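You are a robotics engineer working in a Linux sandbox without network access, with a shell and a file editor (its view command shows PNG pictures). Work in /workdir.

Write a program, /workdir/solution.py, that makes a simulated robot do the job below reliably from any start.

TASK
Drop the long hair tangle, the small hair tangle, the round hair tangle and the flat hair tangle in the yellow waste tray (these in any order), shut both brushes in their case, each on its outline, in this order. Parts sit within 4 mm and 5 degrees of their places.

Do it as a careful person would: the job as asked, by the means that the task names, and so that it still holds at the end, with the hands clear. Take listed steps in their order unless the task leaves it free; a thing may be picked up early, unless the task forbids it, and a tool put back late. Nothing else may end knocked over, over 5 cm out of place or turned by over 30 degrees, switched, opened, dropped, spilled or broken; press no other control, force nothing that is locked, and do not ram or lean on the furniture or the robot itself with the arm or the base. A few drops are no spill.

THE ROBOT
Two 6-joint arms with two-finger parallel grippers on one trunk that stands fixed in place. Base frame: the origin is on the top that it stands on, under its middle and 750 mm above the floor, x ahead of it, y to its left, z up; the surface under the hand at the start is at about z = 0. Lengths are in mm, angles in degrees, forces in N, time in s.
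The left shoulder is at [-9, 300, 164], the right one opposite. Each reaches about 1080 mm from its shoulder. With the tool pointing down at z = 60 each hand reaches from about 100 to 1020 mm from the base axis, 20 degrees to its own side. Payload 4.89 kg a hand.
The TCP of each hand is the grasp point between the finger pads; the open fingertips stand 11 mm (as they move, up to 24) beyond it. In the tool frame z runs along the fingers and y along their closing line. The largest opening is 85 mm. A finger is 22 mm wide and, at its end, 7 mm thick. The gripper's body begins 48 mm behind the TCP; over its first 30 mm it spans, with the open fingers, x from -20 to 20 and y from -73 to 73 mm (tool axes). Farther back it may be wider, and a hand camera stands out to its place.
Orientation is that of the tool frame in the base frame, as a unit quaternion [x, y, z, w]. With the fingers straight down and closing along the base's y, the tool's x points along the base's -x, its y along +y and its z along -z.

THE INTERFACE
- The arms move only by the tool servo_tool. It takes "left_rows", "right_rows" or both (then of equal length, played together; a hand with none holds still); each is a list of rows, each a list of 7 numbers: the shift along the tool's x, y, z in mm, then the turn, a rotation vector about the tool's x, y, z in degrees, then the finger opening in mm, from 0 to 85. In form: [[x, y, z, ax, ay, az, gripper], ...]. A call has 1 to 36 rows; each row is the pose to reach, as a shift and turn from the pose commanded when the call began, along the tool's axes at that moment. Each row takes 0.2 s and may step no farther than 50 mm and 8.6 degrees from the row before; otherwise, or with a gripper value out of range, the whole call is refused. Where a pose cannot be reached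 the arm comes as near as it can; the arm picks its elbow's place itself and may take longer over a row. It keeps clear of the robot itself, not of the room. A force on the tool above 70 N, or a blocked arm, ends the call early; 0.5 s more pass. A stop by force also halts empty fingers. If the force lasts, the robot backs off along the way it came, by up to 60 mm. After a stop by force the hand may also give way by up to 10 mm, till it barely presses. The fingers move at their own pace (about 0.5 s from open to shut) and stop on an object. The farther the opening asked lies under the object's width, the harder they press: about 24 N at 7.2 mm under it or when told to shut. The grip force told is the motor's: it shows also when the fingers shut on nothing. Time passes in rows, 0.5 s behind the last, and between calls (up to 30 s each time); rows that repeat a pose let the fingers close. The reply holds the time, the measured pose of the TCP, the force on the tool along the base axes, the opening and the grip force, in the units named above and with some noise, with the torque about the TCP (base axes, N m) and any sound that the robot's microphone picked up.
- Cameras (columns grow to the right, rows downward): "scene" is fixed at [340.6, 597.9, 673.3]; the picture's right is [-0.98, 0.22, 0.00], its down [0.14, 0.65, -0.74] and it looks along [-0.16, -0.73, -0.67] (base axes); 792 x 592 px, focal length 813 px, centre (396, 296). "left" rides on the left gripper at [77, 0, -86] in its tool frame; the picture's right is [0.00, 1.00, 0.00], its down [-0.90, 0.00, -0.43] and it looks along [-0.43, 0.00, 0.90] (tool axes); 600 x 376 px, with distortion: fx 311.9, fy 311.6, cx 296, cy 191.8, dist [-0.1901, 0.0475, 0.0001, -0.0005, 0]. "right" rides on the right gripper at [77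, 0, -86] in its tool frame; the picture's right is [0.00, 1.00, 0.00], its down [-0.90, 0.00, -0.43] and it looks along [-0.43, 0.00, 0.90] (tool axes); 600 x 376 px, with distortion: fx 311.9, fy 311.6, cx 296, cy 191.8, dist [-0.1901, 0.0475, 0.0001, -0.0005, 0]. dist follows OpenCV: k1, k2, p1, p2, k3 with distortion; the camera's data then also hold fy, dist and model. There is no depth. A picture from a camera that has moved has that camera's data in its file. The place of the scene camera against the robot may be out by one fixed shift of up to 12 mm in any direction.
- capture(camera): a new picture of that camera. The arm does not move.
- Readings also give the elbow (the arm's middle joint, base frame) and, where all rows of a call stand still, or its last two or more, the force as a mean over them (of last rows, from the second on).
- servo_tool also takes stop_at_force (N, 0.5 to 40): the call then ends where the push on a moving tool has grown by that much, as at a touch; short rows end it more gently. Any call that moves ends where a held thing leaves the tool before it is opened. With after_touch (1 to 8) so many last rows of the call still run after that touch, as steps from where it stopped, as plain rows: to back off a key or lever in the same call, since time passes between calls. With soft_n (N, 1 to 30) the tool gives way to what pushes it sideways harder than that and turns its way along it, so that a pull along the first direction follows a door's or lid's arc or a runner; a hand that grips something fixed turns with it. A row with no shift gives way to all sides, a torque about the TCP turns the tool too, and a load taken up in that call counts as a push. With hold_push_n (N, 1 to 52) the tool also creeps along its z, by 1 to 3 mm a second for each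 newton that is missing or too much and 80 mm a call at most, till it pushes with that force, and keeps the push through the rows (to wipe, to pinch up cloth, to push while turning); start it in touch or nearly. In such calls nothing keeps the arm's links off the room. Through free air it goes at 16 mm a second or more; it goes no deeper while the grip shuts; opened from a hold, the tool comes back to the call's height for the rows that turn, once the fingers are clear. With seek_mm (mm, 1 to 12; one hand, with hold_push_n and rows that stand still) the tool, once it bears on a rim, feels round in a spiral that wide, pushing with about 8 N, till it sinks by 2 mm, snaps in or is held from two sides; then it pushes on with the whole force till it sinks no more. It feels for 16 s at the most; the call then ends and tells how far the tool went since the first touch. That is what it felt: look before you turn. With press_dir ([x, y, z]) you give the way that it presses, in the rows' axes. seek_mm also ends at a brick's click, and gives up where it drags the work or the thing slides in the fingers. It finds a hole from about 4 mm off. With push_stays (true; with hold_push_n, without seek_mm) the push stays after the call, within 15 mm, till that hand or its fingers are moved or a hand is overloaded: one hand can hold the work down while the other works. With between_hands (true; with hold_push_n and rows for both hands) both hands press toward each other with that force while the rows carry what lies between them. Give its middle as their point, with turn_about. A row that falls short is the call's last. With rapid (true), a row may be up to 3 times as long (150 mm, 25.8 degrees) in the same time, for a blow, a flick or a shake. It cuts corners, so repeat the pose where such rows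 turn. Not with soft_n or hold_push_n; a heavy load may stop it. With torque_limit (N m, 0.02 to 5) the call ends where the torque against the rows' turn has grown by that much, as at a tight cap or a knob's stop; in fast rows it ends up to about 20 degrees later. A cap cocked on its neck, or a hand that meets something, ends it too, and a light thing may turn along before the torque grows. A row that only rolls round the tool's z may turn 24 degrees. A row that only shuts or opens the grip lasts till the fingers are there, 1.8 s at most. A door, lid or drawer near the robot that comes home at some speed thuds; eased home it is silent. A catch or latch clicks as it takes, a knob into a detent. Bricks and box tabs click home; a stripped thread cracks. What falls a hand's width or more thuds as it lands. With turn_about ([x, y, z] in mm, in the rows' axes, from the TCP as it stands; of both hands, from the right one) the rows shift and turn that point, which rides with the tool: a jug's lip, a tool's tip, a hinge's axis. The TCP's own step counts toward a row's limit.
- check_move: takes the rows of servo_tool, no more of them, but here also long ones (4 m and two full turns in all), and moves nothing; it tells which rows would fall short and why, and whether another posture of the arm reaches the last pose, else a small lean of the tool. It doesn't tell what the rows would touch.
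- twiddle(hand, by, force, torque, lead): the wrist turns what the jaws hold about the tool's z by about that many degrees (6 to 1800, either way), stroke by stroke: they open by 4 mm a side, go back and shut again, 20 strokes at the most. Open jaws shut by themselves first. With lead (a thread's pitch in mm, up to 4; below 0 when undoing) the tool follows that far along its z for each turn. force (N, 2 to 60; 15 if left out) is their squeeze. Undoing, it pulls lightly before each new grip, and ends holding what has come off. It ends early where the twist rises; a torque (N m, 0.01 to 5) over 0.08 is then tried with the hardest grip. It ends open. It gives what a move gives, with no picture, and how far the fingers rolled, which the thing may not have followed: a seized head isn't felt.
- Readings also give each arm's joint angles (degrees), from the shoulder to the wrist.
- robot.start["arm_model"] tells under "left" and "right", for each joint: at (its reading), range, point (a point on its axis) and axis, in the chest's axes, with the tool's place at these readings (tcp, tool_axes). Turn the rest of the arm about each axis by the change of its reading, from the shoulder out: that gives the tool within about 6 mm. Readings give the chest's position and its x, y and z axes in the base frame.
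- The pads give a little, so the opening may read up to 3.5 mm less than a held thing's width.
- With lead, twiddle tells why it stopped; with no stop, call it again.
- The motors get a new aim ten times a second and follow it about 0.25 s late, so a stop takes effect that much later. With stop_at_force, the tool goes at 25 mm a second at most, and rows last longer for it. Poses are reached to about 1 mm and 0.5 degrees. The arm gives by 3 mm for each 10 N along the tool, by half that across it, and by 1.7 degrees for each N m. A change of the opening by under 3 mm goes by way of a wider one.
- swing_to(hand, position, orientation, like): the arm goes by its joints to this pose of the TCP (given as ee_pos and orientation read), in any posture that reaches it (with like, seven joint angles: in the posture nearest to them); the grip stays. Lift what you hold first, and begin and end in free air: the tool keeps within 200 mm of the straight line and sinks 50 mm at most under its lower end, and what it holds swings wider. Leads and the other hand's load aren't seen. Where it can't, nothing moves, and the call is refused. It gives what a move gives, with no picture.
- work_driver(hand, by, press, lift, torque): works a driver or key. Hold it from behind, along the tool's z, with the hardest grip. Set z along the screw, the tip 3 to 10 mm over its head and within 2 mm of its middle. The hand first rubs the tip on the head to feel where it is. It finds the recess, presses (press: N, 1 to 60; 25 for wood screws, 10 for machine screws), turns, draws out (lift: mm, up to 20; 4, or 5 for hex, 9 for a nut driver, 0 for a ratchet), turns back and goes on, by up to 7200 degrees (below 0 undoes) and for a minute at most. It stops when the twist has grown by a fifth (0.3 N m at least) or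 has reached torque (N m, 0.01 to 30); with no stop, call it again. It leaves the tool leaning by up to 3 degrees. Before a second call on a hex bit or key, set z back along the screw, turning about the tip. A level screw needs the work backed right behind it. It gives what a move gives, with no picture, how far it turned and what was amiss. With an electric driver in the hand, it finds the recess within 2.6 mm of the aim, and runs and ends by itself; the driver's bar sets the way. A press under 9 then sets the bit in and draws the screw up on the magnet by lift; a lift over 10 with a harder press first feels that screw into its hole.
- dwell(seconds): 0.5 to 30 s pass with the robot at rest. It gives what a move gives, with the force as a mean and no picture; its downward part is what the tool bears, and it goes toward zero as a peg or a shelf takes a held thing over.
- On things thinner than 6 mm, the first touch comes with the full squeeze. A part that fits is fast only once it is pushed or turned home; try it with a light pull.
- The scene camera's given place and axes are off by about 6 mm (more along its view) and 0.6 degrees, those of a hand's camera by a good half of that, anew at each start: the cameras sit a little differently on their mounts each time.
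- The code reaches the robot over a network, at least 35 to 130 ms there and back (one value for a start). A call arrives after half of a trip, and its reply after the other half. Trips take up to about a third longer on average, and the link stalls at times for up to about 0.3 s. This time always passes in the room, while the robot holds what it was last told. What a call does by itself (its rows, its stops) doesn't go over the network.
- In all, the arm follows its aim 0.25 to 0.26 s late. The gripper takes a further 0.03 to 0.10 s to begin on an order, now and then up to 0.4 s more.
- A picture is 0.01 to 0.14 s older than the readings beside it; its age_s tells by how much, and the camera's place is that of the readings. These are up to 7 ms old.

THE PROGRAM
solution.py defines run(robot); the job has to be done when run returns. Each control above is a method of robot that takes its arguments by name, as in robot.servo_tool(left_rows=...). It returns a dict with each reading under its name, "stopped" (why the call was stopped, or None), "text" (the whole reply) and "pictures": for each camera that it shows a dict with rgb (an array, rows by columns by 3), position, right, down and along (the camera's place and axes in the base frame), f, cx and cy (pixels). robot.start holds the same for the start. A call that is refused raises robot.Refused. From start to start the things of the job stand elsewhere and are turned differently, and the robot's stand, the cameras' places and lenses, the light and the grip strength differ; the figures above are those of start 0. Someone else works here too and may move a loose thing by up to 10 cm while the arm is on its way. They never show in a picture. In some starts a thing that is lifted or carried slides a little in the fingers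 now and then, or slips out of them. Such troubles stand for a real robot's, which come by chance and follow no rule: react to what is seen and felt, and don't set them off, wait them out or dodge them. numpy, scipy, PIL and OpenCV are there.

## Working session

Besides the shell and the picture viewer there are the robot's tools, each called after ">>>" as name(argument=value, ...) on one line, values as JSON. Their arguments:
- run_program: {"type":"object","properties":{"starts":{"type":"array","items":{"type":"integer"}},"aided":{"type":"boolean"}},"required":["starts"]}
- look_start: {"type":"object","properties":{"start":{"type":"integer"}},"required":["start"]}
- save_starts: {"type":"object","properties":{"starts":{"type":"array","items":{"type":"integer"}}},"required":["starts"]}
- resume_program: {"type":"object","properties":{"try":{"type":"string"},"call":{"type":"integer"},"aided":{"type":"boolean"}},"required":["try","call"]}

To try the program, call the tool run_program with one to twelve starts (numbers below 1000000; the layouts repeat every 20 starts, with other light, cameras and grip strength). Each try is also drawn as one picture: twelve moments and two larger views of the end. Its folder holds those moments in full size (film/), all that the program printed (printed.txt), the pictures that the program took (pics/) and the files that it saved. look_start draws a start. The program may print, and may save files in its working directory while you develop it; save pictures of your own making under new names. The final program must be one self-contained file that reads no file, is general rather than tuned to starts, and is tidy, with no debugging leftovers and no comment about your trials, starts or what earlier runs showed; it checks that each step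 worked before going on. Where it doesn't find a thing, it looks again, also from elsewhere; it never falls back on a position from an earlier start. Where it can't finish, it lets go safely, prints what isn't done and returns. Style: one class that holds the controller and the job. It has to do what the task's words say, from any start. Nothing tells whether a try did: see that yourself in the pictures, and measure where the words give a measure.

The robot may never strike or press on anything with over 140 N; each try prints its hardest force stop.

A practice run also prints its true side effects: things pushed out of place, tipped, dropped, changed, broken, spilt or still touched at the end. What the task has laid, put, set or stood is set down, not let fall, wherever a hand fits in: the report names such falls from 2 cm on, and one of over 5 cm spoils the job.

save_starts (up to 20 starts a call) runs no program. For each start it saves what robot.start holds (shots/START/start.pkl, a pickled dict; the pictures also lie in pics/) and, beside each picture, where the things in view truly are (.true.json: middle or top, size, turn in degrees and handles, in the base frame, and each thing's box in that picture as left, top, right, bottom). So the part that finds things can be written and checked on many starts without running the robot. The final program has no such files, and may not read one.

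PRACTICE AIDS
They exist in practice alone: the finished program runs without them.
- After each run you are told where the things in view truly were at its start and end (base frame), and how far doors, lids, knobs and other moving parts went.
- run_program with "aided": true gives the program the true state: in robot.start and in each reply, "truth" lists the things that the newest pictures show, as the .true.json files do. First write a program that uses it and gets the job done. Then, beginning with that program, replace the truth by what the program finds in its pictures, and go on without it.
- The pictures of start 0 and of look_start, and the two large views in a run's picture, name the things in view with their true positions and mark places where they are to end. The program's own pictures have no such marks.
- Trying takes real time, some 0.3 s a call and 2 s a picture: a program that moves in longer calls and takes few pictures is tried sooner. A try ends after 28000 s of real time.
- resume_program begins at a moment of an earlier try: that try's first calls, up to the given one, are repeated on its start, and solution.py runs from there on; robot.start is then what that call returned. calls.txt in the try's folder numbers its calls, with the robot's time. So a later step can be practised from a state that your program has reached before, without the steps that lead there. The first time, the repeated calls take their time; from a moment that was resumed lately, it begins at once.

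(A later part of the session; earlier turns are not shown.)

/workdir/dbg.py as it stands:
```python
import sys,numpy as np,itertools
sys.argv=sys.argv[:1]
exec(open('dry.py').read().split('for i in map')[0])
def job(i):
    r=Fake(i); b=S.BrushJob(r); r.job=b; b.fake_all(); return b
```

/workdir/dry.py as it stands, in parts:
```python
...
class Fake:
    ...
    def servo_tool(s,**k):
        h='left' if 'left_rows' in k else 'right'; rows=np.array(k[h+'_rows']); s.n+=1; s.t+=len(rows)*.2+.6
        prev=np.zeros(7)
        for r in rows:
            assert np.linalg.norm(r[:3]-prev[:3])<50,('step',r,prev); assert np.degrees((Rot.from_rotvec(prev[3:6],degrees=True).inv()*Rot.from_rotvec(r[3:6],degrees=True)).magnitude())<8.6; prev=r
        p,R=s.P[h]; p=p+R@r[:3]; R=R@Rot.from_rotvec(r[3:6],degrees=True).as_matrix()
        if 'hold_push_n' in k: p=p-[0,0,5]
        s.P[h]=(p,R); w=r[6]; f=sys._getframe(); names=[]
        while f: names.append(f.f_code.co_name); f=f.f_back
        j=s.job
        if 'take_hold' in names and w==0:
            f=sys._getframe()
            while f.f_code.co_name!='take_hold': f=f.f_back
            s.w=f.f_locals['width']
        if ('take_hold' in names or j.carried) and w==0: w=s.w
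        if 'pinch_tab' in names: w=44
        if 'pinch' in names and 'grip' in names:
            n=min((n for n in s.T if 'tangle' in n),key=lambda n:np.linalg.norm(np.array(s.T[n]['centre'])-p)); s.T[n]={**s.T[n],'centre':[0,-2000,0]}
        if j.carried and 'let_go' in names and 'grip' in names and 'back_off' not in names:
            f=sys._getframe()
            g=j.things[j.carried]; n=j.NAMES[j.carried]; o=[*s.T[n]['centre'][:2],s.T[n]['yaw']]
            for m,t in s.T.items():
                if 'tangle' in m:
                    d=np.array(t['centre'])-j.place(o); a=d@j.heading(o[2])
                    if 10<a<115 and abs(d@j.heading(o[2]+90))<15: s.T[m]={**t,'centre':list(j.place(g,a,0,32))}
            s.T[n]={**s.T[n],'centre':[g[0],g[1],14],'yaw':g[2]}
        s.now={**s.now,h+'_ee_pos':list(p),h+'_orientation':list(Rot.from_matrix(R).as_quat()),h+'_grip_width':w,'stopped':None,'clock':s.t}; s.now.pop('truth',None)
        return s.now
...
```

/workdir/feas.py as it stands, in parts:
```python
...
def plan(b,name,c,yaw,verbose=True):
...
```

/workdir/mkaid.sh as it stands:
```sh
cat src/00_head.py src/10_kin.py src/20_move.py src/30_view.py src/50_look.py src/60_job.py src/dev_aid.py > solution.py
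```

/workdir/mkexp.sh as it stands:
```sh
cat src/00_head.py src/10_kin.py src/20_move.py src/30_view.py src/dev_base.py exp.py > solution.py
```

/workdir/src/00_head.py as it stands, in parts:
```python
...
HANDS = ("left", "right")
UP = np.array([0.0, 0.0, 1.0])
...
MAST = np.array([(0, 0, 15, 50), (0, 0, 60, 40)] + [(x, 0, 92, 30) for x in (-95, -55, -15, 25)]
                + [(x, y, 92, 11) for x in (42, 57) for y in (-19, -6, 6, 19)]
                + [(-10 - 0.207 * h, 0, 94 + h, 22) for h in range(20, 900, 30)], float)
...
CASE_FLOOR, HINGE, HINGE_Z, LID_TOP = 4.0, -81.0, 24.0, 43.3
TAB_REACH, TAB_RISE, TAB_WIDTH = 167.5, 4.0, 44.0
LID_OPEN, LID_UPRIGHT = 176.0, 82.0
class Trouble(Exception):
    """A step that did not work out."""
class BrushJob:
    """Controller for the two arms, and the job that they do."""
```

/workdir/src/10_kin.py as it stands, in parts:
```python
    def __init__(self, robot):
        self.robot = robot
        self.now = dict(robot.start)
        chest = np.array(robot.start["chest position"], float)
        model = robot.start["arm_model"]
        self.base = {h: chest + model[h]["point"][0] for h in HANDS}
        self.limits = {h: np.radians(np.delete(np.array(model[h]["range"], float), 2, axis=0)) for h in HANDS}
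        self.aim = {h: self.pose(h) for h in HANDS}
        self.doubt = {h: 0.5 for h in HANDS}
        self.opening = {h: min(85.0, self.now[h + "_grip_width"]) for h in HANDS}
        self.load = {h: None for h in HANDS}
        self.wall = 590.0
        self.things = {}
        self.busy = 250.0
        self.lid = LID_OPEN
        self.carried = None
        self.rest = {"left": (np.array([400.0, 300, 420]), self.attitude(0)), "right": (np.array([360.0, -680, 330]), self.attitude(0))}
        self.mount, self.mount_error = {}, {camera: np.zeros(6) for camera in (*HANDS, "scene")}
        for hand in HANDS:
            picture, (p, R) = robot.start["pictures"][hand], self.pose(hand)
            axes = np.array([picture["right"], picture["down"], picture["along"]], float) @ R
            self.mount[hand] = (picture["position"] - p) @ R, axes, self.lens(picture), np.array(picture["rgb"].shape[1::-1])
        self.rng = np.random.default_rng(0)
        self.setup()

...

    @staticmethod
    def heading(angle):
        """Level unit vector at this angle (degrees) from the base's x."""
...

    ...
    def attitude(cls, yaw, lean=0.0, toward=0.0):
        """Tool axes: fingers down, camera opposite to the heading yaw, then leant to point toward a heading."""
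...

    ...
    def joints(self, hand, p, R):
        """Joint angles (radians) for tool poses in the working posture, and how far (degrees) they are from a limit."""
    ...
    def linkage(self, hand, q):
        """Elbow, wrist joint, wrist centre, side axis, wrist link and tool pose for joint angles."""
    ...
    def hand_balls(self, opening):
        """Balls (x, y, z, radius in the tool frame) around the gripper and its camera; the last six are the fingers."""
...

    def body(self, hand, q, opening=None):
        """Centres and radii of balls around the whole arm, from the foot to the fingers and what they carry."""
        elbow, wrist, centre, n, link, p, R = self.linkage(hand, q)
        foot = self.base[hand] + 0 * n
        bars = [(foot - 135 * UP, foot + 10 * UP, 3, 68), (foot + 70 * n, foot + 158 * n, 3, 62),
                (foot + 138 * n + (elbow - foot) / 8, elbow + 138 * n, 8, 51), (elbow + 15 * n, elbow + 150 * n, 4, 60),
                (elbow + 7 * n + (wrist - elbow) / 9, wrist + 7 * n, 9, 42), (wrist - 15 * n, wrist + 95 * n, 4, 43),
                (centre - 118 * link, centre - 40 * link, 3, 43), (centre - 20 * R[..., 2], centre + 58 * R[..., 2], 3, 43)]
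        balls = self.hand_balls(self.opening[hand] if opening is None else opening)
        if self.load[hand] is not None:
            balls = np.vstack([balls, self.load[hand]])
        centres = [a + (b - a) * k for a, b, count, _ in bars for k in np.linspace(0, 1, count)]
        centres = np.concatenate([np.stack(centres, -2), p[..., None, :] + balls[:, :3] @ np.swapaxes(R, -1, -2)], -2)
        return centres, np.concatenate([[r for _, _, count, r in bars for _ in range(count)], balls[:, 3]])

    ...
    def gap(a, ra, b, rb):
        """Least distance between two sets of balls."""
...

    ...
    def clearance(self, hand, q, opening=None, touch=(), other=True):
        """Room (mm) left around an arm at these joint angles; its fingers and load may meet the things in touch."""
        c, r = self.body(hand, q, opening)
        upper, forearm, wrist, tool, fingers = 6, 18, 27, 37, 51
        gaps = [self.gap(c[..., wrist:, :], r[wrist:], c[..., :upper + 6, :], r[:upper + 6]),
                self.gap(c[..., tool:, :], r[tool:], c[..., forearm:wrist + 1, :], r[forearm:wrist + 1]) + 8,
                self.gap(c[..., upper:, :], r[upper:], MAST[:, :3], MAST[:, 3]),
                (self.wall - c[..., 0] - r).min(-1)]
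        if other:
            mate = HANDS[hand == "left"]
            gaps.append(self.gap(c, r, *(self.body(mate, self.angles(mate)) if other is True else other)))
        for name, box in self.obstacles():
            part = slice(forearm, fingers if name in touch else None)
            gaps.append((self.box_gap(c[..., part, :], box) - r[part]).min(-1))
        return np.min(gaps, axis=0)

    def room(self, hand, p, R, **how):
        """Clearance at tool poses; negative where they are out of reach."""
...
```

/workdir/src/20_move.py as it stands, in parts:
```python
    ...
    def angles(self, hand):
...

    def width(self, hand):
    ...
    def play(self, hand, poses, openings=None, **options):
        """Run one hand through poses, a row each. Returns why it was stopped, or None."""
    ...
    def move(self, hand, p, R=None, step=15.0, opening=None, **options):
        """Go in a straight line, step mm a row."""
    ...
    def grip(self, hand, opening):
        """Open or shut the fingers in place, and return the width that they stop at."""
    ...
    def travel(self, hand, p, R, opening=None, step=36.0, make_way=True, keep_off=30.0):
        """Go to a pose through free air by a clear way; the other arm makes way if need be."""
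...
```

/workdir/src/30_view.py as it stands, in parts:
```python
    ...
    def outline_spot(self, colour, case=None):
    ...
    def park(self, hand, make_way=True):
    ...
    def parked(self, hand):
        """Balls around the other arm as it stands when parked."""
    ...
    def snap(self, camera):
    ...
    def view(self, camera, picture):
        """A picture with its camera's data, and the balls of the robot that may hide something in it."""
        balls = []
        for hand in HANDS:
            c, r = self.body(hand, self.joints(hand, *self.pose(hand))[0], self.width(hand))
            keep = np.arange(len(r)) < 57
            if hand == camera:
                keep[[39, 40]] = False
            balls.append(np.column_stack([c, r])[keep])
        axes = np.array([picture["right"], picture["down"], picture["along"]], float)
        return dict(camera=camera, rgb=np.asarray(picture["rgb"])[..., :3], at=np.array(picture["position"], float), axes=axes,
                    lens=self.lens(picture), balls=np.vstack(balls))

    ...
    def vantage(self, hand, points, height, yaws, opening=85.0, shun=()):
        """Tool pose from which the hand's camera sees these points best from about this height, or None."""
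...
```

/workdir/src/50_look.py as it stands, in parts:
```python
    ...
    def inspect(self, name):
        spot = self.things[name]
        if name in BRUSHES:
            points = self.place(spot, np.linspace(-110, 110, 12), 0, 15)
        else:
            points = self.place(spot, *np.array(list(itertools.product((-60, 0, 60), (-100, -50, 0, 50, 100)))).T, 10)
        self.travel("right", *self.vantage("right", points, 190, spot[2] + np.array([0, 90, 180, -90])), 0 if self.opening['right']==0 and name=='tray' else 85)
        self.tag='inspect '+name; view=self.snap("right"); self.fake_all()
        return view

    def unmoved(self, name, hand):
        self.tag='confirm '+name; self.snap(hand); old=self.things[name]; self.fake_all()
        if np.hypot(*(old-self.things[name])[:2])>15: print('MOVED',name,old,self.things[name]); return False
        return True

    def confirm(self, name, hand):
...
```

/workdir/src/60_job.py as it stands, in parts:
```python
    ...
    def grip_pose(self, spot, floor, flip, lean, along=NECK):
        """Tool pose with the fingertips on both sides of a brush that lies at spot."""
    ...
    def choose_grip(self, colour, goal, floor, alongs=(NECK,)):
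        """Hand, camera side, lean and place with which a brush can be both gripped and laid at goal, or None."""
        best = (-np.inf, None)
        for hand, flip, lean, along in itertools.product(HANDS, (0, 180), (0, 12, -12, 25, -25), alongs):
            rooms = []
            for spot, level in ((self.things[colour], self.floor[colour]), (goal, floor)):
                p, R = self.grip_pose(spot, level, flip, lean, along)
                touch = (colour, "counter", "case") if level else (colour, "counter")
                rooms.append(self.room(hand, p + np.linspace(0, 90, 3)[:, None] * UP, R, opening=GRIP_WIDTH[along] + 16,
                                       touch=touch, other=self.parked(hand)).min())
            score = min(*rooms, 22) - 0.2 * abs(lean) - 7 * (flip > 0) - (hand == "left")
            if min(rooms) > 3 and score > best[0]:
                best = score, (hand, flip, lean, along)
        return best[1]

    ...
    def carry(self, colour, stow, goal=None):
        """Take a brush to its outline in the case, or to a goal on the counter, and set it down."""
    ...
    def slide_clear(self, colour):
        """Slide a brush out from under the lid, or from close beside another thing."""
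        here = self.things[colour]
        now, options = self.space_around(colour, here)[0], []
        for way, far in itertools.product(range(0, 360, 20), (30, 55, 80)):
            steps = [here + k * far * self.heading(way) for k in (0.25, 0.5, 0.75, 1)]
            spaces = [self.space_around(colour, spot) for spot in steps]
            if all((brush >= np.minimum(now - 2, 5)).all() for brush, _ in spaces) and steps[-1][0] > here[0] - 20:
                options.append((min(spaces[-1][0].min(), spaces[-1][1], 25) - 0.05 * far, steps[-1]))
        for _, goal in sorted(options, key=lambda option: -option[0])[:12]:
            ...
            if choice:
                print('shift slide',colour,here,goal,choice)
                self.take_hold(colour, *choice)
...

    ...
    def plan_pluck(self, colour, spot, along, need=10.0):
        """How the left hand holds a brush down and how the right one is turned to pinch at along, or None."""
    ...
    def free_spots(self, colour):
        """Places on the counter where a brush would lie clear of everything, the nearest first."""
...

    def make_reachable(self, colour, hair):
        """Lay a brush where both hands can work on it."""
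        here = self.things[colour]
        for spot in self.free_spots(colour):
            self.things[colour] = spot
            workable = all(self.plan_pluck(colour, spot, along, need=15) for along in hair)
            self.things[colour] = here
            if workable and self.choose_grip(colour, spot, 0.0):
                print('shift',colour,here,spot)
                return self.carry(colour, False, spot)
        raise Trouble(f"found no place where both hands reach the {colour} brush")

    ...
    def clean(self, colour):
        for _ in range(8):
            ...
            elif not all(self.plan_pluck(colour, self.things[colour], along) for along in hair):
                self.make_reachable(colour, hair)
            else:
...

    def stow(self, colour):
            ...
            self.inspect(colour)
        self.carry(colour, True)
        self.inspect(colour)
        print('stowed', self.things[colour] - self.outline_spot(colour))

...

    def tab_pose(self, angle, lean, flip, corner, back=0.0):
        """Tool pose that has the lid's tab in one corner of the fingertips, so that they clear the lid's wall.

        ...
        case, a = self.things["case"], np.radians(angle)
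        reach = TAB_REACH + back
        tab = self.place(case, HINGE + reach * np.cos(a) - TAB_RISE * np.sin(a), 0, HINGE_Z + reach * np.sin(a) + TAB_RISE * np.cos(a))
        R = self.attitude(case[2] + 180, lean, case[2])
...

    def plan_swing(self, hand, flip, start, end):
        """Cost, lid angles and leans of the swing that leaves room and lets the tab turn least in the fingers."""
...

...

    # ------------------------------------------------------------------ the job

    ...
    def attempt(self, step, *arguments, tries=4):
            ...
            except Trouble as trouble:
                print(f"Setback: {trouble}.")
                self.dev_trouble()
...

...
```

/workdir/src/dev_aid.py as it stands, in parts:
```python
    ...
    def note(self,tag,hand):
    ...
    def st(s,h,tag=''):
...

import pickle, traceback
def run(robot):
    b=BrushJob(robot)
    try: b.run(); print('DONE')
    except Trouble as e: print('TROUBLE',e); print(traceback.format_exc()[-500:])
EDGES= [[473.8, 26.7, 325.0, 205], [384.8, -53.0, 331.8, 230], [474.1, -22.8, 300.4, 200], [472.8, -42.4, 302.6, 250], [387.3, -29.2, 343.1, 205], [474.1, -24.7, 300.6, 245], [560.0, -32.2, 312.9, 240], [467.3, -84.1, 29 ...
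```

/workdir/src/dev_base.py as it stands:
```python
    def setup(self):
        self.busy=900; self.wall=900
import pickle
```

```bash
cd /workdir; python3 - <<'E'
s=open('src/10_kin.py').read()
s=s.replace("c[..., :upper + 6, :], r[:upper + 6]),","c[..., :upper + 6, :], r[:upper + 6]) - 34,")
open('src/10_kin.py','w').write(s)
E
cat > exp.py <<'E'
def run(robot):
    b=BrushJob(robot); b.wall=590; out=[]; rng=np.random.default_rng(1)
    for L,lean,tw in (([300,-250,130],30,-90),([280,-450,130],40,-120),([330,-150,130],18,-60),([330,-330,130],30,-30)):
        b.wall=590; b.park('right'); b.travel('left',L,b.attitude(tw+180,lean,tw),0); b.wall=900
        p0,R0=b.aim['right']; n=0; qL=b.angles('left'); BL=b.body('left',qL,0)
        def rows(poses): return [[*map(float,R0.T@(p-p0)),*map(float,Rotation.from_matrix(R0.T@R).as_rotvec(degrees=True)),85] for p,R in poses]
        while n<150:
            P=np.array(L)+rng.uniform([-50,-120,-40],[220,150,200]); R=b.attitude(rng.uniform(-180,180),rng.choice([0,0,0,25]),rng.uniform(-180,180))
            ps=P+np.arange(240,-1,-10.)[:,None]*b.heading(rng.uniform(-110,0))
            q,sl=b.joints('right',ps,R); room=b.gap(*b.body('right',q,85),*BL); own=b.clearance('right',q,85,other=False)
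            q0=b.angles('right')
            if room[0]<70 or room.min()>5 or sl.min()<3 or own.min()<10 or abs(q[0,5]-q0[5])>2.9: continue
            pre=[b.linkage('right',q0+(q[0]-q0)*k)[5:] for k in (.25,.5,.75)]
            try: o=robot.check_move(right_rows=rows(pre+[(p,R) for p in ps]))
            except Exception as e: continue
            out.append((ps,R,o['text'],qL)); n+=1
    pickle.dump(out,open('chk.pkl','wb'))
E
sh mkexp.sh
```

```text
(no output)
```

>>> run_program(starts=[2], aided=true)

```text
start 2: the program crashed; ended at 30 s after 153 calls; force stops 0; side effects: none; picture: runs/015_start2/film.png
truly, at the start (base frame, mm): long hair tangle middle [444.0, -281.0, 32.0]; waste tray top [287.0, -428.0, 4.0], turned -70.0 degrees; small hair tangle middle [485.0, -292.0, 32.0]; round hair tangle middle [255.0, -124.0, 32.0]; flat hair tangle middle [215.0, -119.0, 32.0]; brush case middle [299.0, 71.0, 12.0], turned -74.0 degrees; mint hairbrush middle [176.0, -110.0, 14.0], turned -11.0 degrees; pink hairbrush middle [399.0, -279.0, 14.0], turned -8.0 degrees; yellow waste tray middle [287.0, -428.0, 18.0], turned -70.0 degrees; brush case lid middle [255.0, 228.0, 15.0], turned to 176.0 degrees (shut 0.0, open 176.0)
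truly, at the end (base frame, mm): long hair tangle middle [444.0, -281.0, 32.0]; waste tray top [287.0, -428.0, 4.0], turned -70.0 degrees; small hair tangle middle [485.0, -292.0, 32.0]; round hair tangle middle [255.0, -124.0, 32.0]; flat hair tangle middle [215.0, -119.0, 32.0]; brush case middle [299.0, 71.0, 12.0], turned -74.0 degrees; mint hairbrush middle [176.0, -110.0, 14.0], turned -11.0 degrees; pink hairbrush middle [399.0, -279.0, 14.0], turned -8.0 degrees; yellow waste tray middle [287.0, -428.0, 18.0], turned -70.0 degrees
truly, parts that move: brush case lid turns from 0 (shut) to 176 (open) degrees: 176 at the start, 176 to 176 on the way, 176 at the end
Traceback (most recent call last):
  File "solution.py", line 467, in run
    b.wall=590; b.park('right'); b.travel('left',L,b.attitude(tw+180,lean,tw),0); b.wall=900
                                 ~~~~~~~~^^^^^^^^^^^^^^^^^^^^^^^^^^^^^^^^^^^^^^^
  File "solution.py", line 346, in travel
    raise Trouble(f"the {hand} hand was stopped on its way: {stopped}")
<run_path>.Trouble: the left hand was stopped on its way: fell short
```

```bash
cd /workdir; sh mkaid.sh; cat > chk2.py <<'E'
exec(open('/workdir/dbg.py').read())
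import pickle,re,collections
b=job(2); b.things={}; b.busy=900; b.wall=900
D=pickle.load(open('runs/015_start2/chk.pkl','rb'))
why=collections.Counter(); G=collections.defaultdict(list); OK=collections.defaultdict(list)
grp=np.array(['base']*6+['upper']*12+['fore']*9+['w1']*4+['w2']*3+['w3']*3+['cyl']*2+['cam']*2+['hand']*10+['fing']*6)
for ps,R,t,qL in D:
    m=re.search(r'\(row (\d+): ([^;]*);',t); cl,rl=b.body('left',qL,0)
    def pair(p):
        c,r=b.body('right',b.joints('right',p,R)[0],85); d=np.linalg.norm(c[:,None]-cl,axis=-1)-r[:,None]-rl; return d
    last=len(ps)-1
    if m:
        k=int(m[1])-4; why[m[2]]+=1; last=k-1
        if k>=1 and 'other' in m[2]:
            s=float(re.search(r'short by ([\d.]+) mm',t)[1]); d=pair(ps[k]+(ps[k-1]-ps[k])*min(s,10)/10)
            d2=d.copy(); d2[37:,37:]+=60
            i,j=np.unravel_index(d2.argmin(),d.shape); G[tuple(sorted((grp[i],grp[j])))].append(round(d[i,j]))
    else: why['ok']+=1
    if last>=0:
        d=pair(ps[last])
        for g in set(grp):
            for h in set(grp): OK[tuple(sorted((g,h)))].append(d[np.ix_(grp==g,grp==h)].min())
print(why)
for k in sorted(OK):
    if k in G or min(OK[k])<20: print(*k,'blocked',(len(G[k]),min(G[k]),int(np.median(G[k])),max(G[k])) if k in G else '-','least ok',round(min(OK[k])))
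E
python3 chk2.py
```

```text
Traceback (most recent call last):
  File "/workdir/chk2.py", line 4, in <module>
    D=pickle.load(open('runs/015_start2/chk.pkl','rb'))
                  ~~~~^^^^^^^^^^^^^^^^^^^^^^^^^^^^^^^^
FileNotFoundError: [Errno 2] No such file or directory: 'runs/015_start2/chk.pkl'
```

```bash
cd /workdir; python3 - <<'E'
s=open('exp.py').read()
s=s.replace("([280,-450,130],40,-120)","([380,-450,130],40,-120)").replace("b.wall=590; b.park('right'); b.travel('left',L,b.attitude(tw+180,lean,tw),0); b.wall=900","""b.wall=590
        try: b.park('right'); b.travel('left',L,b.attitude(tw+180,lean,tw),0)
        except Trouble as e: print(L,e); continue
        b.wall=900""")
open('exp.py','w').write(s)
E
sh mkexp.sh
```

```text
(no output)
```

>>> run_program(starts=[2], aided=true)

```text
start 2: the program ran to its end; ended at 78 s after 457 calls; force stops 0; side effects: none; picture: runs/016_start2/film.png
truly, at the start (base frame, mm): long hair tangle middle [444.0, -281.0, 32.0]; waste tray top [287.0, -428.0, 4.0], turned -70.0 degrees; small hair tangle middle [485.0, -292.0, 32.0]; round hair tangle middle [255.0, -124.0, 32.0]; flat hair tangle middle [215.0, -119.0, 32.0]; brush case middle [299.0, 71.0, 12.0], turned -74.0 degrees; mint hairbrush middle [176.0, -110.0, 14.0], turned -11.0 degrees; pink hairbrush middle [399.0, -279.0, 14.0], turned -8.0 degrees; yellow waste tray middle [287.0, -428.0, 18.0], turned -70.0 degrees; brush case lid middle [255.0, 228.0, 15.0], turned to 176.0 degrees (shut 0.0, open 176.0)
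truly, at the end (base frame, mm): long hair tangle middle [444.0, -281.0, 32.0]; waste tray top [287.0, -428.0, 4.0], turned -70.0 degrees; small hair tangle middle [485.0, -292.0, 32.0]; round hair tangle middle [255.0, -124.0, 32.0]; flat hair tangle middle [215.0, -119.0, 32.0]; brush case middle [299.0, 71.0, 12.0], turned -74.0 degrees; mint hairbrush middle [176.0, -110.0, 14.0], turned -11.0 degrees; pink hairbrush middle [399.0, -279.0, 14.0], turned -8.0 degrees; yellow waste tray middle [287.0, -428.0, 18.0], turned -70.0 degrees
truly, parts that move: brush case lid turns from 0 (shut) to 176 (open) degrees: 176 at the start, 176 to 176 on the way, 176 at the end
[330, -330, 130] the left hand was stopped on its way: fell short
```

```bash
cd /workdir; sh mkaid.sh; sed -i 's/015_/016_/' chk2.py; python3 chk2.py
```

```text
Counter({'the arm would meet the other arm': 262, 'ok': 188})
cam cam blocked - least ok -34
cam cyl blocked - least ok -53
cam fing blocked - least ok -22
cam fore blocked (1, 20, 20, 20) least ok 23
cam hand blocked - least ok -48
cam w1 blocked - least ok 11
cam w2 blocked (1, 4, 4, 4) least ok -2
cam w3 blocked (52, -42, -9, 0) least ok -44
cyl cyl blocked - least ok -41
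cyl fing blocked - least ok -35
cyl hand blocked - least ok -53
cyl w2 blocked (1, 4, 4, 4) least ok -1
cyl w3 blocked (14, -21, -10, -6) least ok -21
fing fing blocked - least ok -13
fing hand blocked - least ok -27
fing w3 blocked (13, -8, -5, 0) least ok -11
hand hand blocked - least ok -45
hand w2 blocked (1, 2, 2, 2) least ok 6
hand w3 blocked (99, -37, -7, 3) least ok -37
w1 w3 blocked - least ok 19
w2 w2 blocked - least ok 19
w2 w3 blocked (79, -8, -3, 14) least ok -8
w3 w3 blocked (1, -12, -12, -12) least ok -12
```

```bash
cd /workdir; python3 - <<'E'
s=open('src/10_kin.py').read()
a=s.index('    def body(self'); b=s.index('    @staticmethod\n    def gap')
s=s[:a]+'''    def body(self, hand, q, opening=None, berth=1.0):
        """Centres and radii of balls around the whole arm, from the foot to the fingers and what they carry.

        With berth, the links' balls take in the distance that the robot keeps from itself.
        """
        elbow, wrist, centre, n, link, p, R = self.linkage(hand, q)
        foot = self.base[hand] + 0 * n
        bars = [(foot - 135 * UP, foot + 10 * UP, 3, 68, 26), (foot + 70 * n, foot + 158 * n, 3, 62, 26),
                (foot + 138 * n + (elbow - foot) / 8, elbow + 138 * n, 8, 51, 26), (elbow + 15 * n, elbow + 150 * n, 4, 60, 12),
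                (elbow + 7 * n + (wrist - elbow) / 9, wrist + 7 * n, 9, 42, 12), (wrist - 15 * n, wrist + 95 * n, 4, 43, 4),
                (centre - 118 * link, centre - 40 * link, 3, 43, 4), (centre - 20 * R[..., 2], centre + 58 * R[..., 2], 3, 43, 0)]
        balls = self.hand_balls(self.opening[hand] if opening is None else opening)
        if self.load[hand] is not None:
            balls = np.vstack([balls, self.load[hand]])
        centres = [a + (b - a) * k for a, b, count, *_ in bars for k in np.linspace(0, 1, count)]
        centres = np.concatenate([np.stack(centres, -2), p[..., None, :] + balls[:, :3] @ np.swapaxes(R, -1, -2)], -2)
        return centres, np.concatenate([[r + berth * more for _, _, count, r, more in bars for _ in range(count)], balls[:, 3]])

'''+s[b:]
s=s.replace("r[:upper + 6]) - 34,","r[:upper + 6]) - 5,").replace("r[forearm:wrist + 1]) + 8,","r[forearm:wrist + 1]) + 20,")
s=s.replace("self.gap(c[..., upper:, :], r[upper:], MAST","self.gap(c[..., forearm:, :], r[forearm:], MAST")
open('src/10_kin.py','w').write(s)
s=open('src/30_view.py').read()
s=s.replace("self.width(hand))\n            keep","self.width(hand), berth=0)\n            keep").replace("c, r = self.body(hand, q, opening)\n        keep","c, r = self.body(hand, q, opening, berth=0)\n        keep")
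open('src/30_view.py','w').write(s)
s=open('src/60_job.py').read()
s=s.replace("- 7 * (flip > 0) - (hand == \"left\")\n","- 7 * (flip > 0) - (hand == \"left\") + self.rng.uniform(0, 8 * self.setbacks)\n")
s=s.replace("print(f\"Setback","say(f\"Setback").replace("print('shift","say('shift").replace("print('stowed","say('stowed")
open('src/60_job.py','w').write(s)
s=open('src/dev_aid.py').read()
s=s.replace("import pickle, traceback\n","""import pickle, traceback, builtins
LOG=open('log.txt','w')
def print(*a): builtins.print(*a,file=LOG,flush=True)
def say(*a): print(*a); builtins.print(*[x.round(1) if isinstance(x,np.ndarray) else x for x in a])
""").replace("print('DONE')","say('DONE')").replace("print('TROUBLE',e)","say('TROUBLE',e)")
open('src/dev_aid.py','w').write(s)
s=open('src/50_look.py').read()
s=s.replace("print('MOVED'","say('MOVED'")
open('src/50_look.py','w').write(s)
E
sh mkaid.sh; (python3 dry.py 1 3 5 7 9 11 13 15 17 19 > /tmp/d1 2>&1 &) ; python3 dry.py 0 2 4 6 8 10 12 14 16 18; sleep 20; cat /tmp/d1
```

```text
0 ok calls 128 t 347 cpu 16 []
2 ok calls 128 t 333 cpu 16 []
4 ok calls 150 t 389 cpu 73 ['shift mint [ 261. -381.  -20.] [ 315. -325.    0.]', 'shift pink [ 248. -544.    0.] [ 340. -450.    0.]']
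6 ok calls 142 t 373 cpu 23 ['shift pink [ 475. -488.   -7.] [ 475. -475.  -50.]']
8 ok calls 136 t 348 cpu 37 ['shift mint [ 266. -341.    8.] [ 415. -350.    0.]']
10 no hand can carry the pink brush there['run877', 'attempt861', 'stow762', 'carry556'] calls 102 t 268 cpu 16 ['Setback: no hand can carry the pink brush there.', 'Setback: no hand can carry the pink brush there.', 'Setback: no hand can carry the pink brush there.', 'Setback: no hand can carry the pink brush there.']
12 ok calls 127 t 340 cpu 17 []
14 ok calls 128 t 336 cpu 12 []
16 ok calls 125 t 332 cpu 16 []
18 ok calls 126 t 323 cpu 15 []
```

```bash
cd /workdir; sleep 5; cat /tmp/d1; python3 - <<'E'
exec(open('/workdir/dbg.py').read())
b=job(10); print(b.things,b.wall)
for spot,fl in ((b.things['pink'],0),(b.outline_spot('pink'),4)):
  print([ (h[0],f,l,round(float(b.room(h,*b.grip_pose(spot,fl,f,l),opening=35,touch=('pink','counter','case'),other=b.parked(h))))) for h in S.HANDS for f in (0,180) for l in (0,12,-12,25,-25)])
E
```

```text
1 ok calls 129 t 348 cpu 16 []
3 ok calls 129 t 338 cpu 15 []
5 ok calls 148 t 394 cpu 69 ['shift pink [ 313. -524.   -8.] [ 480. -475.   50.]', 'shift right second']
7 ok calls 124 t 330 cpu 27 []
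9 ok calls 131 t 355 cpu 22 []
11 no hand can follow the lid['run878', 'attempt861', 'shut_lid817', 'plan_lid807'] calls 130 t 321 cpu 44 ['shift mint [ 289. -429.    3.] [ 305. -400.  -50.]', 'Setback: no hand can follow the lid.', 'Setback: no hand can follow the lid.', 'Setback: no hand can follow the lid.', 'Setback: no hand can follow the lid.']
13 ok calls 139 t 368 cpu 20 ["shift slide mint [ 296. -359.   19.] [ 371.2 -386.4   19. ] ('right', 0, -12, 62.0)"]
15 ok calls 142 t 379 cpu 22 ['shift mint [ 477. -185.   -2.] [ 425. -175.    0.]']
17 ok calls 136 t 351 cpu 19 ['shift mint [ 259. -481.   -1.] [ 405. -475.    0.]']
19 ok calls 127 t 332 cpu 15 []
{'mint': array([ 362., -105.,   -9.]), 'pink': array([ 302., -266.,    9.]), 'case': array([330.        , 135.        , 149.19473761]), 'tray': array([ 344., -394.,  -90.])} 595
[('l', 0, 0, -36), ('l', 0, 12, -40), ('l', 0, -12, -30), ('l', 0, 25, -80), ('l', 0, -25, -10), ('l', 180, 0, -24), ('l', 180, 12, -40), ('l', 180, -12, -5), ('l', 180, 25, -80), ('l', 180, -25, -2), ('r', 0, 0, 11), ('r', 0, 12, -41), ('r', 0, -12, 4), ('r', 0, 25, -101), ('r', 0, -25, -2), ('r', 180, 0, -6), ('r', 180, 12, -41), ('r', 180, -12, -9), ('r', 180, 25, -101), ('r', 180, -25, -13)]
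[('l', 0, 0, 11), ('l', 0, 12, 12), ('l', 0, -12, 12), ('l', 0, 25, 11), ('l', 0, -25, 11), ('l', 180, 0, 11), ('l', 180, 12, 12), ('l', 180, -12, 12), ('l', 180, 25, 11), ('l', 180, -25, 11), ('r', 0, 0, -7), ('r', 0, 12, -9), ('r', 0, -12, -6), ('r', 0, 25, -11), ('r', 0, -25, -5), ('r', 180, 0, 11), ('r', 180, 12, 12), ('r', 180, -12, 12), ('r', 180, 25, 11), ('r', 180, -25, 11)]
```

```bash
cd /workdir; python3 - <<'E'
exec(open('/workdir/dbg.py').read())
np.set_printoptions(linewidth=200,suppress=True)
b=job(11); print(b.things,b.wall)
for c in S.BRUSHES: b.things[c]=b.outline_spot(c)
for h in S.HANDS:
  for f in (0,1): print(h,f,b.plan_swing(h,f,176,82)[0],b.plan_swing(h,f,82,0)[0])
A,L=np.meshgrid([176,160,140,110,82],np.arange(-56,38,8.),indexing='ij')
print(L[0])
for h in S.HANDS:
 for flip in (0,1):
  print(np.c_[A[:,0],b.room(h,*b.tab_pose(A,L,flip,1),opening=56,touch=('case','counter'),other=b.parked(h)).round()])
E
```

```text
{'mint': array([ 289., -429.,    3.]), 'pink': array([ 416., -574.,    3.]), 'case': array([ 327.        , -188.        , -146.69489272]), 'tray': array([ 452., -696.,  -88.])} 635
left 0 6.529032258064501 inf
left 1 9.531533846950907 inf
right 0 3.7109677419354714 inf
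right 1 13.442340625683887 inf
[-56. -48. -40. -32. -24. -16.  -8.   0.   8.  16.  24.  32.]
[[176. -21.  -2.  16.  21.  23.  24.  24.  24.  19. -13. -43. -71.]
 [160.  25.  44.  62.  67.  69.  67.  54.  41.  26.  -5. -36. -64.]
 [140.  48.  56.  65.  75.  84.  91.  77.  65.  50.  18. -12. -41.]
 [110.   6.  28.  57.  74.  84.  93. 102. 111.  92.  71.  46.  17.]
 [ 82. -75. -51. -23.   9.  46.  73.  85.  99. 116. 117.  98.  79.]]
[[176.   2.  14.  18.  21.  23.  24.  19.   5.  -8. -19. -43. -71.]
 [160.  48.  57.  64.  67.  58.  41.  26.  12.  -1. -12. -36. -64.]
 [140.  48.  56.  65.  75.  81.  65.  49.  35.  22.  11. -12. -41.]
 [110.   6.  28.  57.  74.  84.  93. 102.  94.  81.  70.  46.  17.]
 [ 82. -75. -51. -23.   9.  46.  80. 102. 111. 119. 117.  98.  79.]]
[[176. -21.  -2.  16.  21.  23.  24.  24.  24.  19. -13. -43. -71.]
 [160.  25.  44.  62.  67.  69.  67.  54.  41.  26.  -5. -36. -64.]
 [140.  76.  95. 102. 101.  99.  91.  77.  65.  50.  18. -12. -41.]
 [110.  51.  68.  89. 113. 117. 115. 113. 111. 108.  76.  46.  17.]
 [ 82. -19.  17.  54.  78. 103. 115. 113. 111. 109. 108. 107.  85.]]
[[176.   2.   9.  12.  13.  13.  12.  11.   5.  -8. -19. -43. -71.]
 [160.   6.  10.  12.  14.  14.  13.  11.  10.  -1. -12. -36. -64.]
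 [140.   9.  13.  15.  16.  16.  15.  13.  11.   9.   6. -12. -41.]
 [110.  18.  22.  24.  24.  23.  22.  19.  16.  13.  10.   6.   3.]
 [ 82. -19.  17.  42.  40.  36.  33.  29.  24.  20.  16.  11.   7.]]
```

```bash
cd /workdir; python3 - <<'E'
s=open('src/10_kin.py').read()
s=s.replace("np.array([360.0, -680, 330]), self.attitude(0))","np.array([250.0, -760, 330]), self.attitude(-30))")
open('src/10_kin.py','w').write(s)
s=open('src/60_job.py').read()
a=s.index('    def plan_swing'); b=s.index('    # ------------------------------------------------------------------ the job')
s=s[:a]+'''    def plan_swing(self, hand, flip, corner, angles):
        """Cost and leans of the swing through these lid angles that leaves room and lets the tab turn least in the fingers."""
        leans = np.arange(-56.0, 38, 2)
        p, R = self.tab_pose(*np.meshgrid(angles, leans, indexing="ij"), flip, corner)
        how = dict(opening=56, touch=("case", "counter"), other=self.parked(hand))
        room = np.array([self.room(hand, *poses, **how) for poses in zip(p, R)])
        for k in (0, -1):
            room[k] = np.minimum(room[k], self.room(hand, p[k] - 50 * R[k, ..., 2], R[k], **how))
        slant, (least, most) = 90 + leans - angles[:, None], {1: (-120, -10), -1: (14, 84)}[corner]
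        cost = np.where((room > 4) & (slant >= least) & (slant <= most), 0.2 * np.maximum(16 - room, 0), np.inf)
        cost += 0.02 * np.maximum(np.abs(leans) - 36, 0)
        q, turn = self.joints(hand, p, R)[0], leans[:, None] - leans
        total, came_from = cost[0] + 0.5 * np.abs(q[0] - self.angles(hand)).max(1), []
        for k in range(1, len(angles)):
            smooth = (np.abs(turn) <= 4) & (np.abs(q[k][:, None] - q[k - 1]).max(-1) < 0.25)
            options = total + np.where(smooth, 0.05 * (turn - angles[k] + angles[k - 1]) ** 2, np.inf)
            came_from.append(options.argmin(1))
            total = options.min(1) + cost[k]
        path = [total.argmin()]
        for choice in came_from[::-1]:
            path.append(choice[path[-1]])
        return total.min() + self.rng.uniform(0, 3 * self.setbacks), ndimage.uniform_filter1d(leans[path[::-1]], 3, mode="nearest")

    def swing_lid(self, corner, ends):
        """Pinch the lid's tab lightly and lead it to the first of these angles that a hand can follow."""
        for end in ends:
            angles = np.linspace(self.lid, end, 32)
            plans = [(*self.plan_swing(*way, corner, angles), *way) for way in itertools.product(HANDS, (False, True))]
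            cost, leans, hand, flip = min(plans, key=lambda plan: plan[0])
            if np.isfinite(cost):
                break
        else:
            raise Trouble("no hand can follow the lid")
        print('lid',hand,flip,end,leans[::6].round())
        self.park(HANDS[hand == "left"])
        p, R = self.tab_pose(self.lid, leans[0], flip, corner)
        self.travel(hand, p - 50 * R[:, 2], R, 58)
        if self.lid == LID_OPEN:
            self.confirm("case", hand)
        self.note('tab',hand)
        p, R = self.tab_pose(self.lid, leans[0], flip, corner)
        self.move(hand, p - 14 * R[:, 2], R)
        self.move(hand, p, step=4, stop_at_force=5)
        if self.grip(hand, TAB_WIDTH - 3) < TAB_WIDTH - 1.8:
            raise Trouble("missed the tab of the lid")
        self.st(hand,'tab')
        print(self.play(hand, zip(*self.tab_pose(angles, leans, flip, corner))), self.now.get('heard'))
        self.grip(hand, 56)
        self.lid = end if end == LID_UPRIGHT else 0
        self.move(hand, self.aim[hand][0] - 50 * self.aim[hand][1][:, 2])
        self.note('shut',hand)

    def shut_lid(self):
        self.inspect("case")
        if self.lid == LID_OPEN:
            self.swing_lid(1, [LID_UPRIGHT])
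            self.tag='upright'; self.snap('scene'); self.inspect("case")
        if self.lid == LID_UPRIGHT:
            self.swing_lid(-1, [0, 12, 25, 40])

'''+s[b:]
s=s.replace('''    def make_reachable(self, colour, hair):
        """Lay a brush where both hands can work on it."""
        here = self.things[colour]
        for spot in self.free_spots(colour):
            self.things[colour] = spot
            workable = all(self.plan_pluck(colour, spot, along, need=15) for along in hair)
            self.things[colour] = here
            if workable and self.choose_grip(colour, spot, 0.0):''','''    def lay_elsewhere(self, colour, suits):
        """Lay a brush on the nearest free place that suits the next step."""
        here = self.things[colour]
        for spot in self.free_spots(colour):
            self.things[colour] = spot
            workable = suits()
            self.things[colour] = here
            if workable and self.choose_grip(colour, spot, 0.0):''')
s=s.replace("found no place where both hands reach the {colour} brush","found no better place for the {colour} brush")
s=s.replace("self.make_reachable(colour, hair)","self.lay_elsewhere(colour, lambda: all(self.plan_pluck(colour, self.things[colour], along, 15) for along in hair))")
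s=s.replace('''        self.carry(colour, True)
''','''        def can_stow():
            return self.choose_grip(colour, self.outline_spot(colour), CASE_FLOOR)

        if not can_stow():
            self.lay_elsewhere(colour, can_stow)
            self.inspect(colour)
        self.carry(colour, True)
''')
s=s.replace('''    def tab_pose(self, angle, lean, flip, corner, back=0.0):''','''    def tab_pose(self, angle, lean, flip, corner):''').replace('''        reach = TAB_REACH + back
''','').replace("HINGE + reach * np.cos(a) - TAB_RISE * np.sin(a), 0, HINGE_Z + reach * np.sin(a)","HINGE + TAB_REACH * np.cos(a) - TAB_RISE * np.sin(a), 0,\n                         HINGE_Z + TAB_REACH * np.sin(a)")
open('src/60_job.py','w').write(s)
s=open('dry.py').read()
s=s.replace("if 'pinch_tab' in names: w=44","if 'swing_lid' in names and w==41: w=44")
open('dry.py','w').write(s)
s=open('src/50_look.py').read()
s=s.replace("self.vantage(\"right\", points, 190,","self.vantage(\"right\", points, 190 if name!='case' else 330,")
open('src/50_look.py','w').write(s)
E
sh mkaid.sh; (python3 dry.py 1 3 5 7 9 11 13 15 17 19 > /tmp/d1 2>&1 &) ; python3 dry.py 0 2 4 6 8 10 12 14 16 18; sleep 30; cat /tmp/d1
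```

```text
0 ok calls 132 t 369 cpu 20 []
2 ok calls 131 t 344 cpu 22 []
4 ok calls 153 t 396 cpu 76 ['shift mint [ 261. -381.  -20.] [ 315. -325.    0.]', 'shift pink [ 248. -544.    0.] [ 340. -450.    0.]']
6 ok calls 143 t 370 cpu 20 ['shift pink [ 475. -488.   -7.] [ 475. -475.  -50.]']
8 ok calls 138 t 350 cpu 34 ['shift mint [ 266. -341.    8.] [ 415. -350.    0.]']
10 ok calls 134 t 369 cpu 22 []
12 ok calls 131 t 348 cpu 21 []
14 ok calls 130 t 337 cpu 17 []
16 ok calls 128 t 341 cpu 21 []
18 ok calls 133 t 361 cpu 17 []
```

```bash
cd /workdir; sleep 15; cat /tmp/d1
```

```text
1 ok calls 130 t 346 cpu 17 []
3 ok calls 129 t 337 cpu 19 []
5 ok calls 156 t 428 cpu 101 ['shift pink [ 313. -524.   -8.] [ 480. -475.   50.]', 'shift right second', 'Setback: no clear way for the right hand.']
7 ok calls 127 t 338 cpu 24 []
9 ok calls 133 t 360 cpu 22 []
11 ok calls 140 t 354 cpu 42 ['shift mint [ 289. -429.    3.] [ 305. -400.  -50.]']
13 ok calls 141 t 372 cpu 26 ["shift slide mint [ 296. -359.   19.] [ 371.2 -386.4   19. ] ('right', 0, -12, 62.0)"]
15 ok calls 140 t 365 cpu 23 ['shift mint [ 477. -185.   -2.] [ 425. -175.    0.]']
17 ok calls 139 t 363 cpu 25 ['shift mint [ 259. -481.   -1.] [ 405. -475.    0.]']
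19 ok calls 128 t 329 cpu 16 []
```

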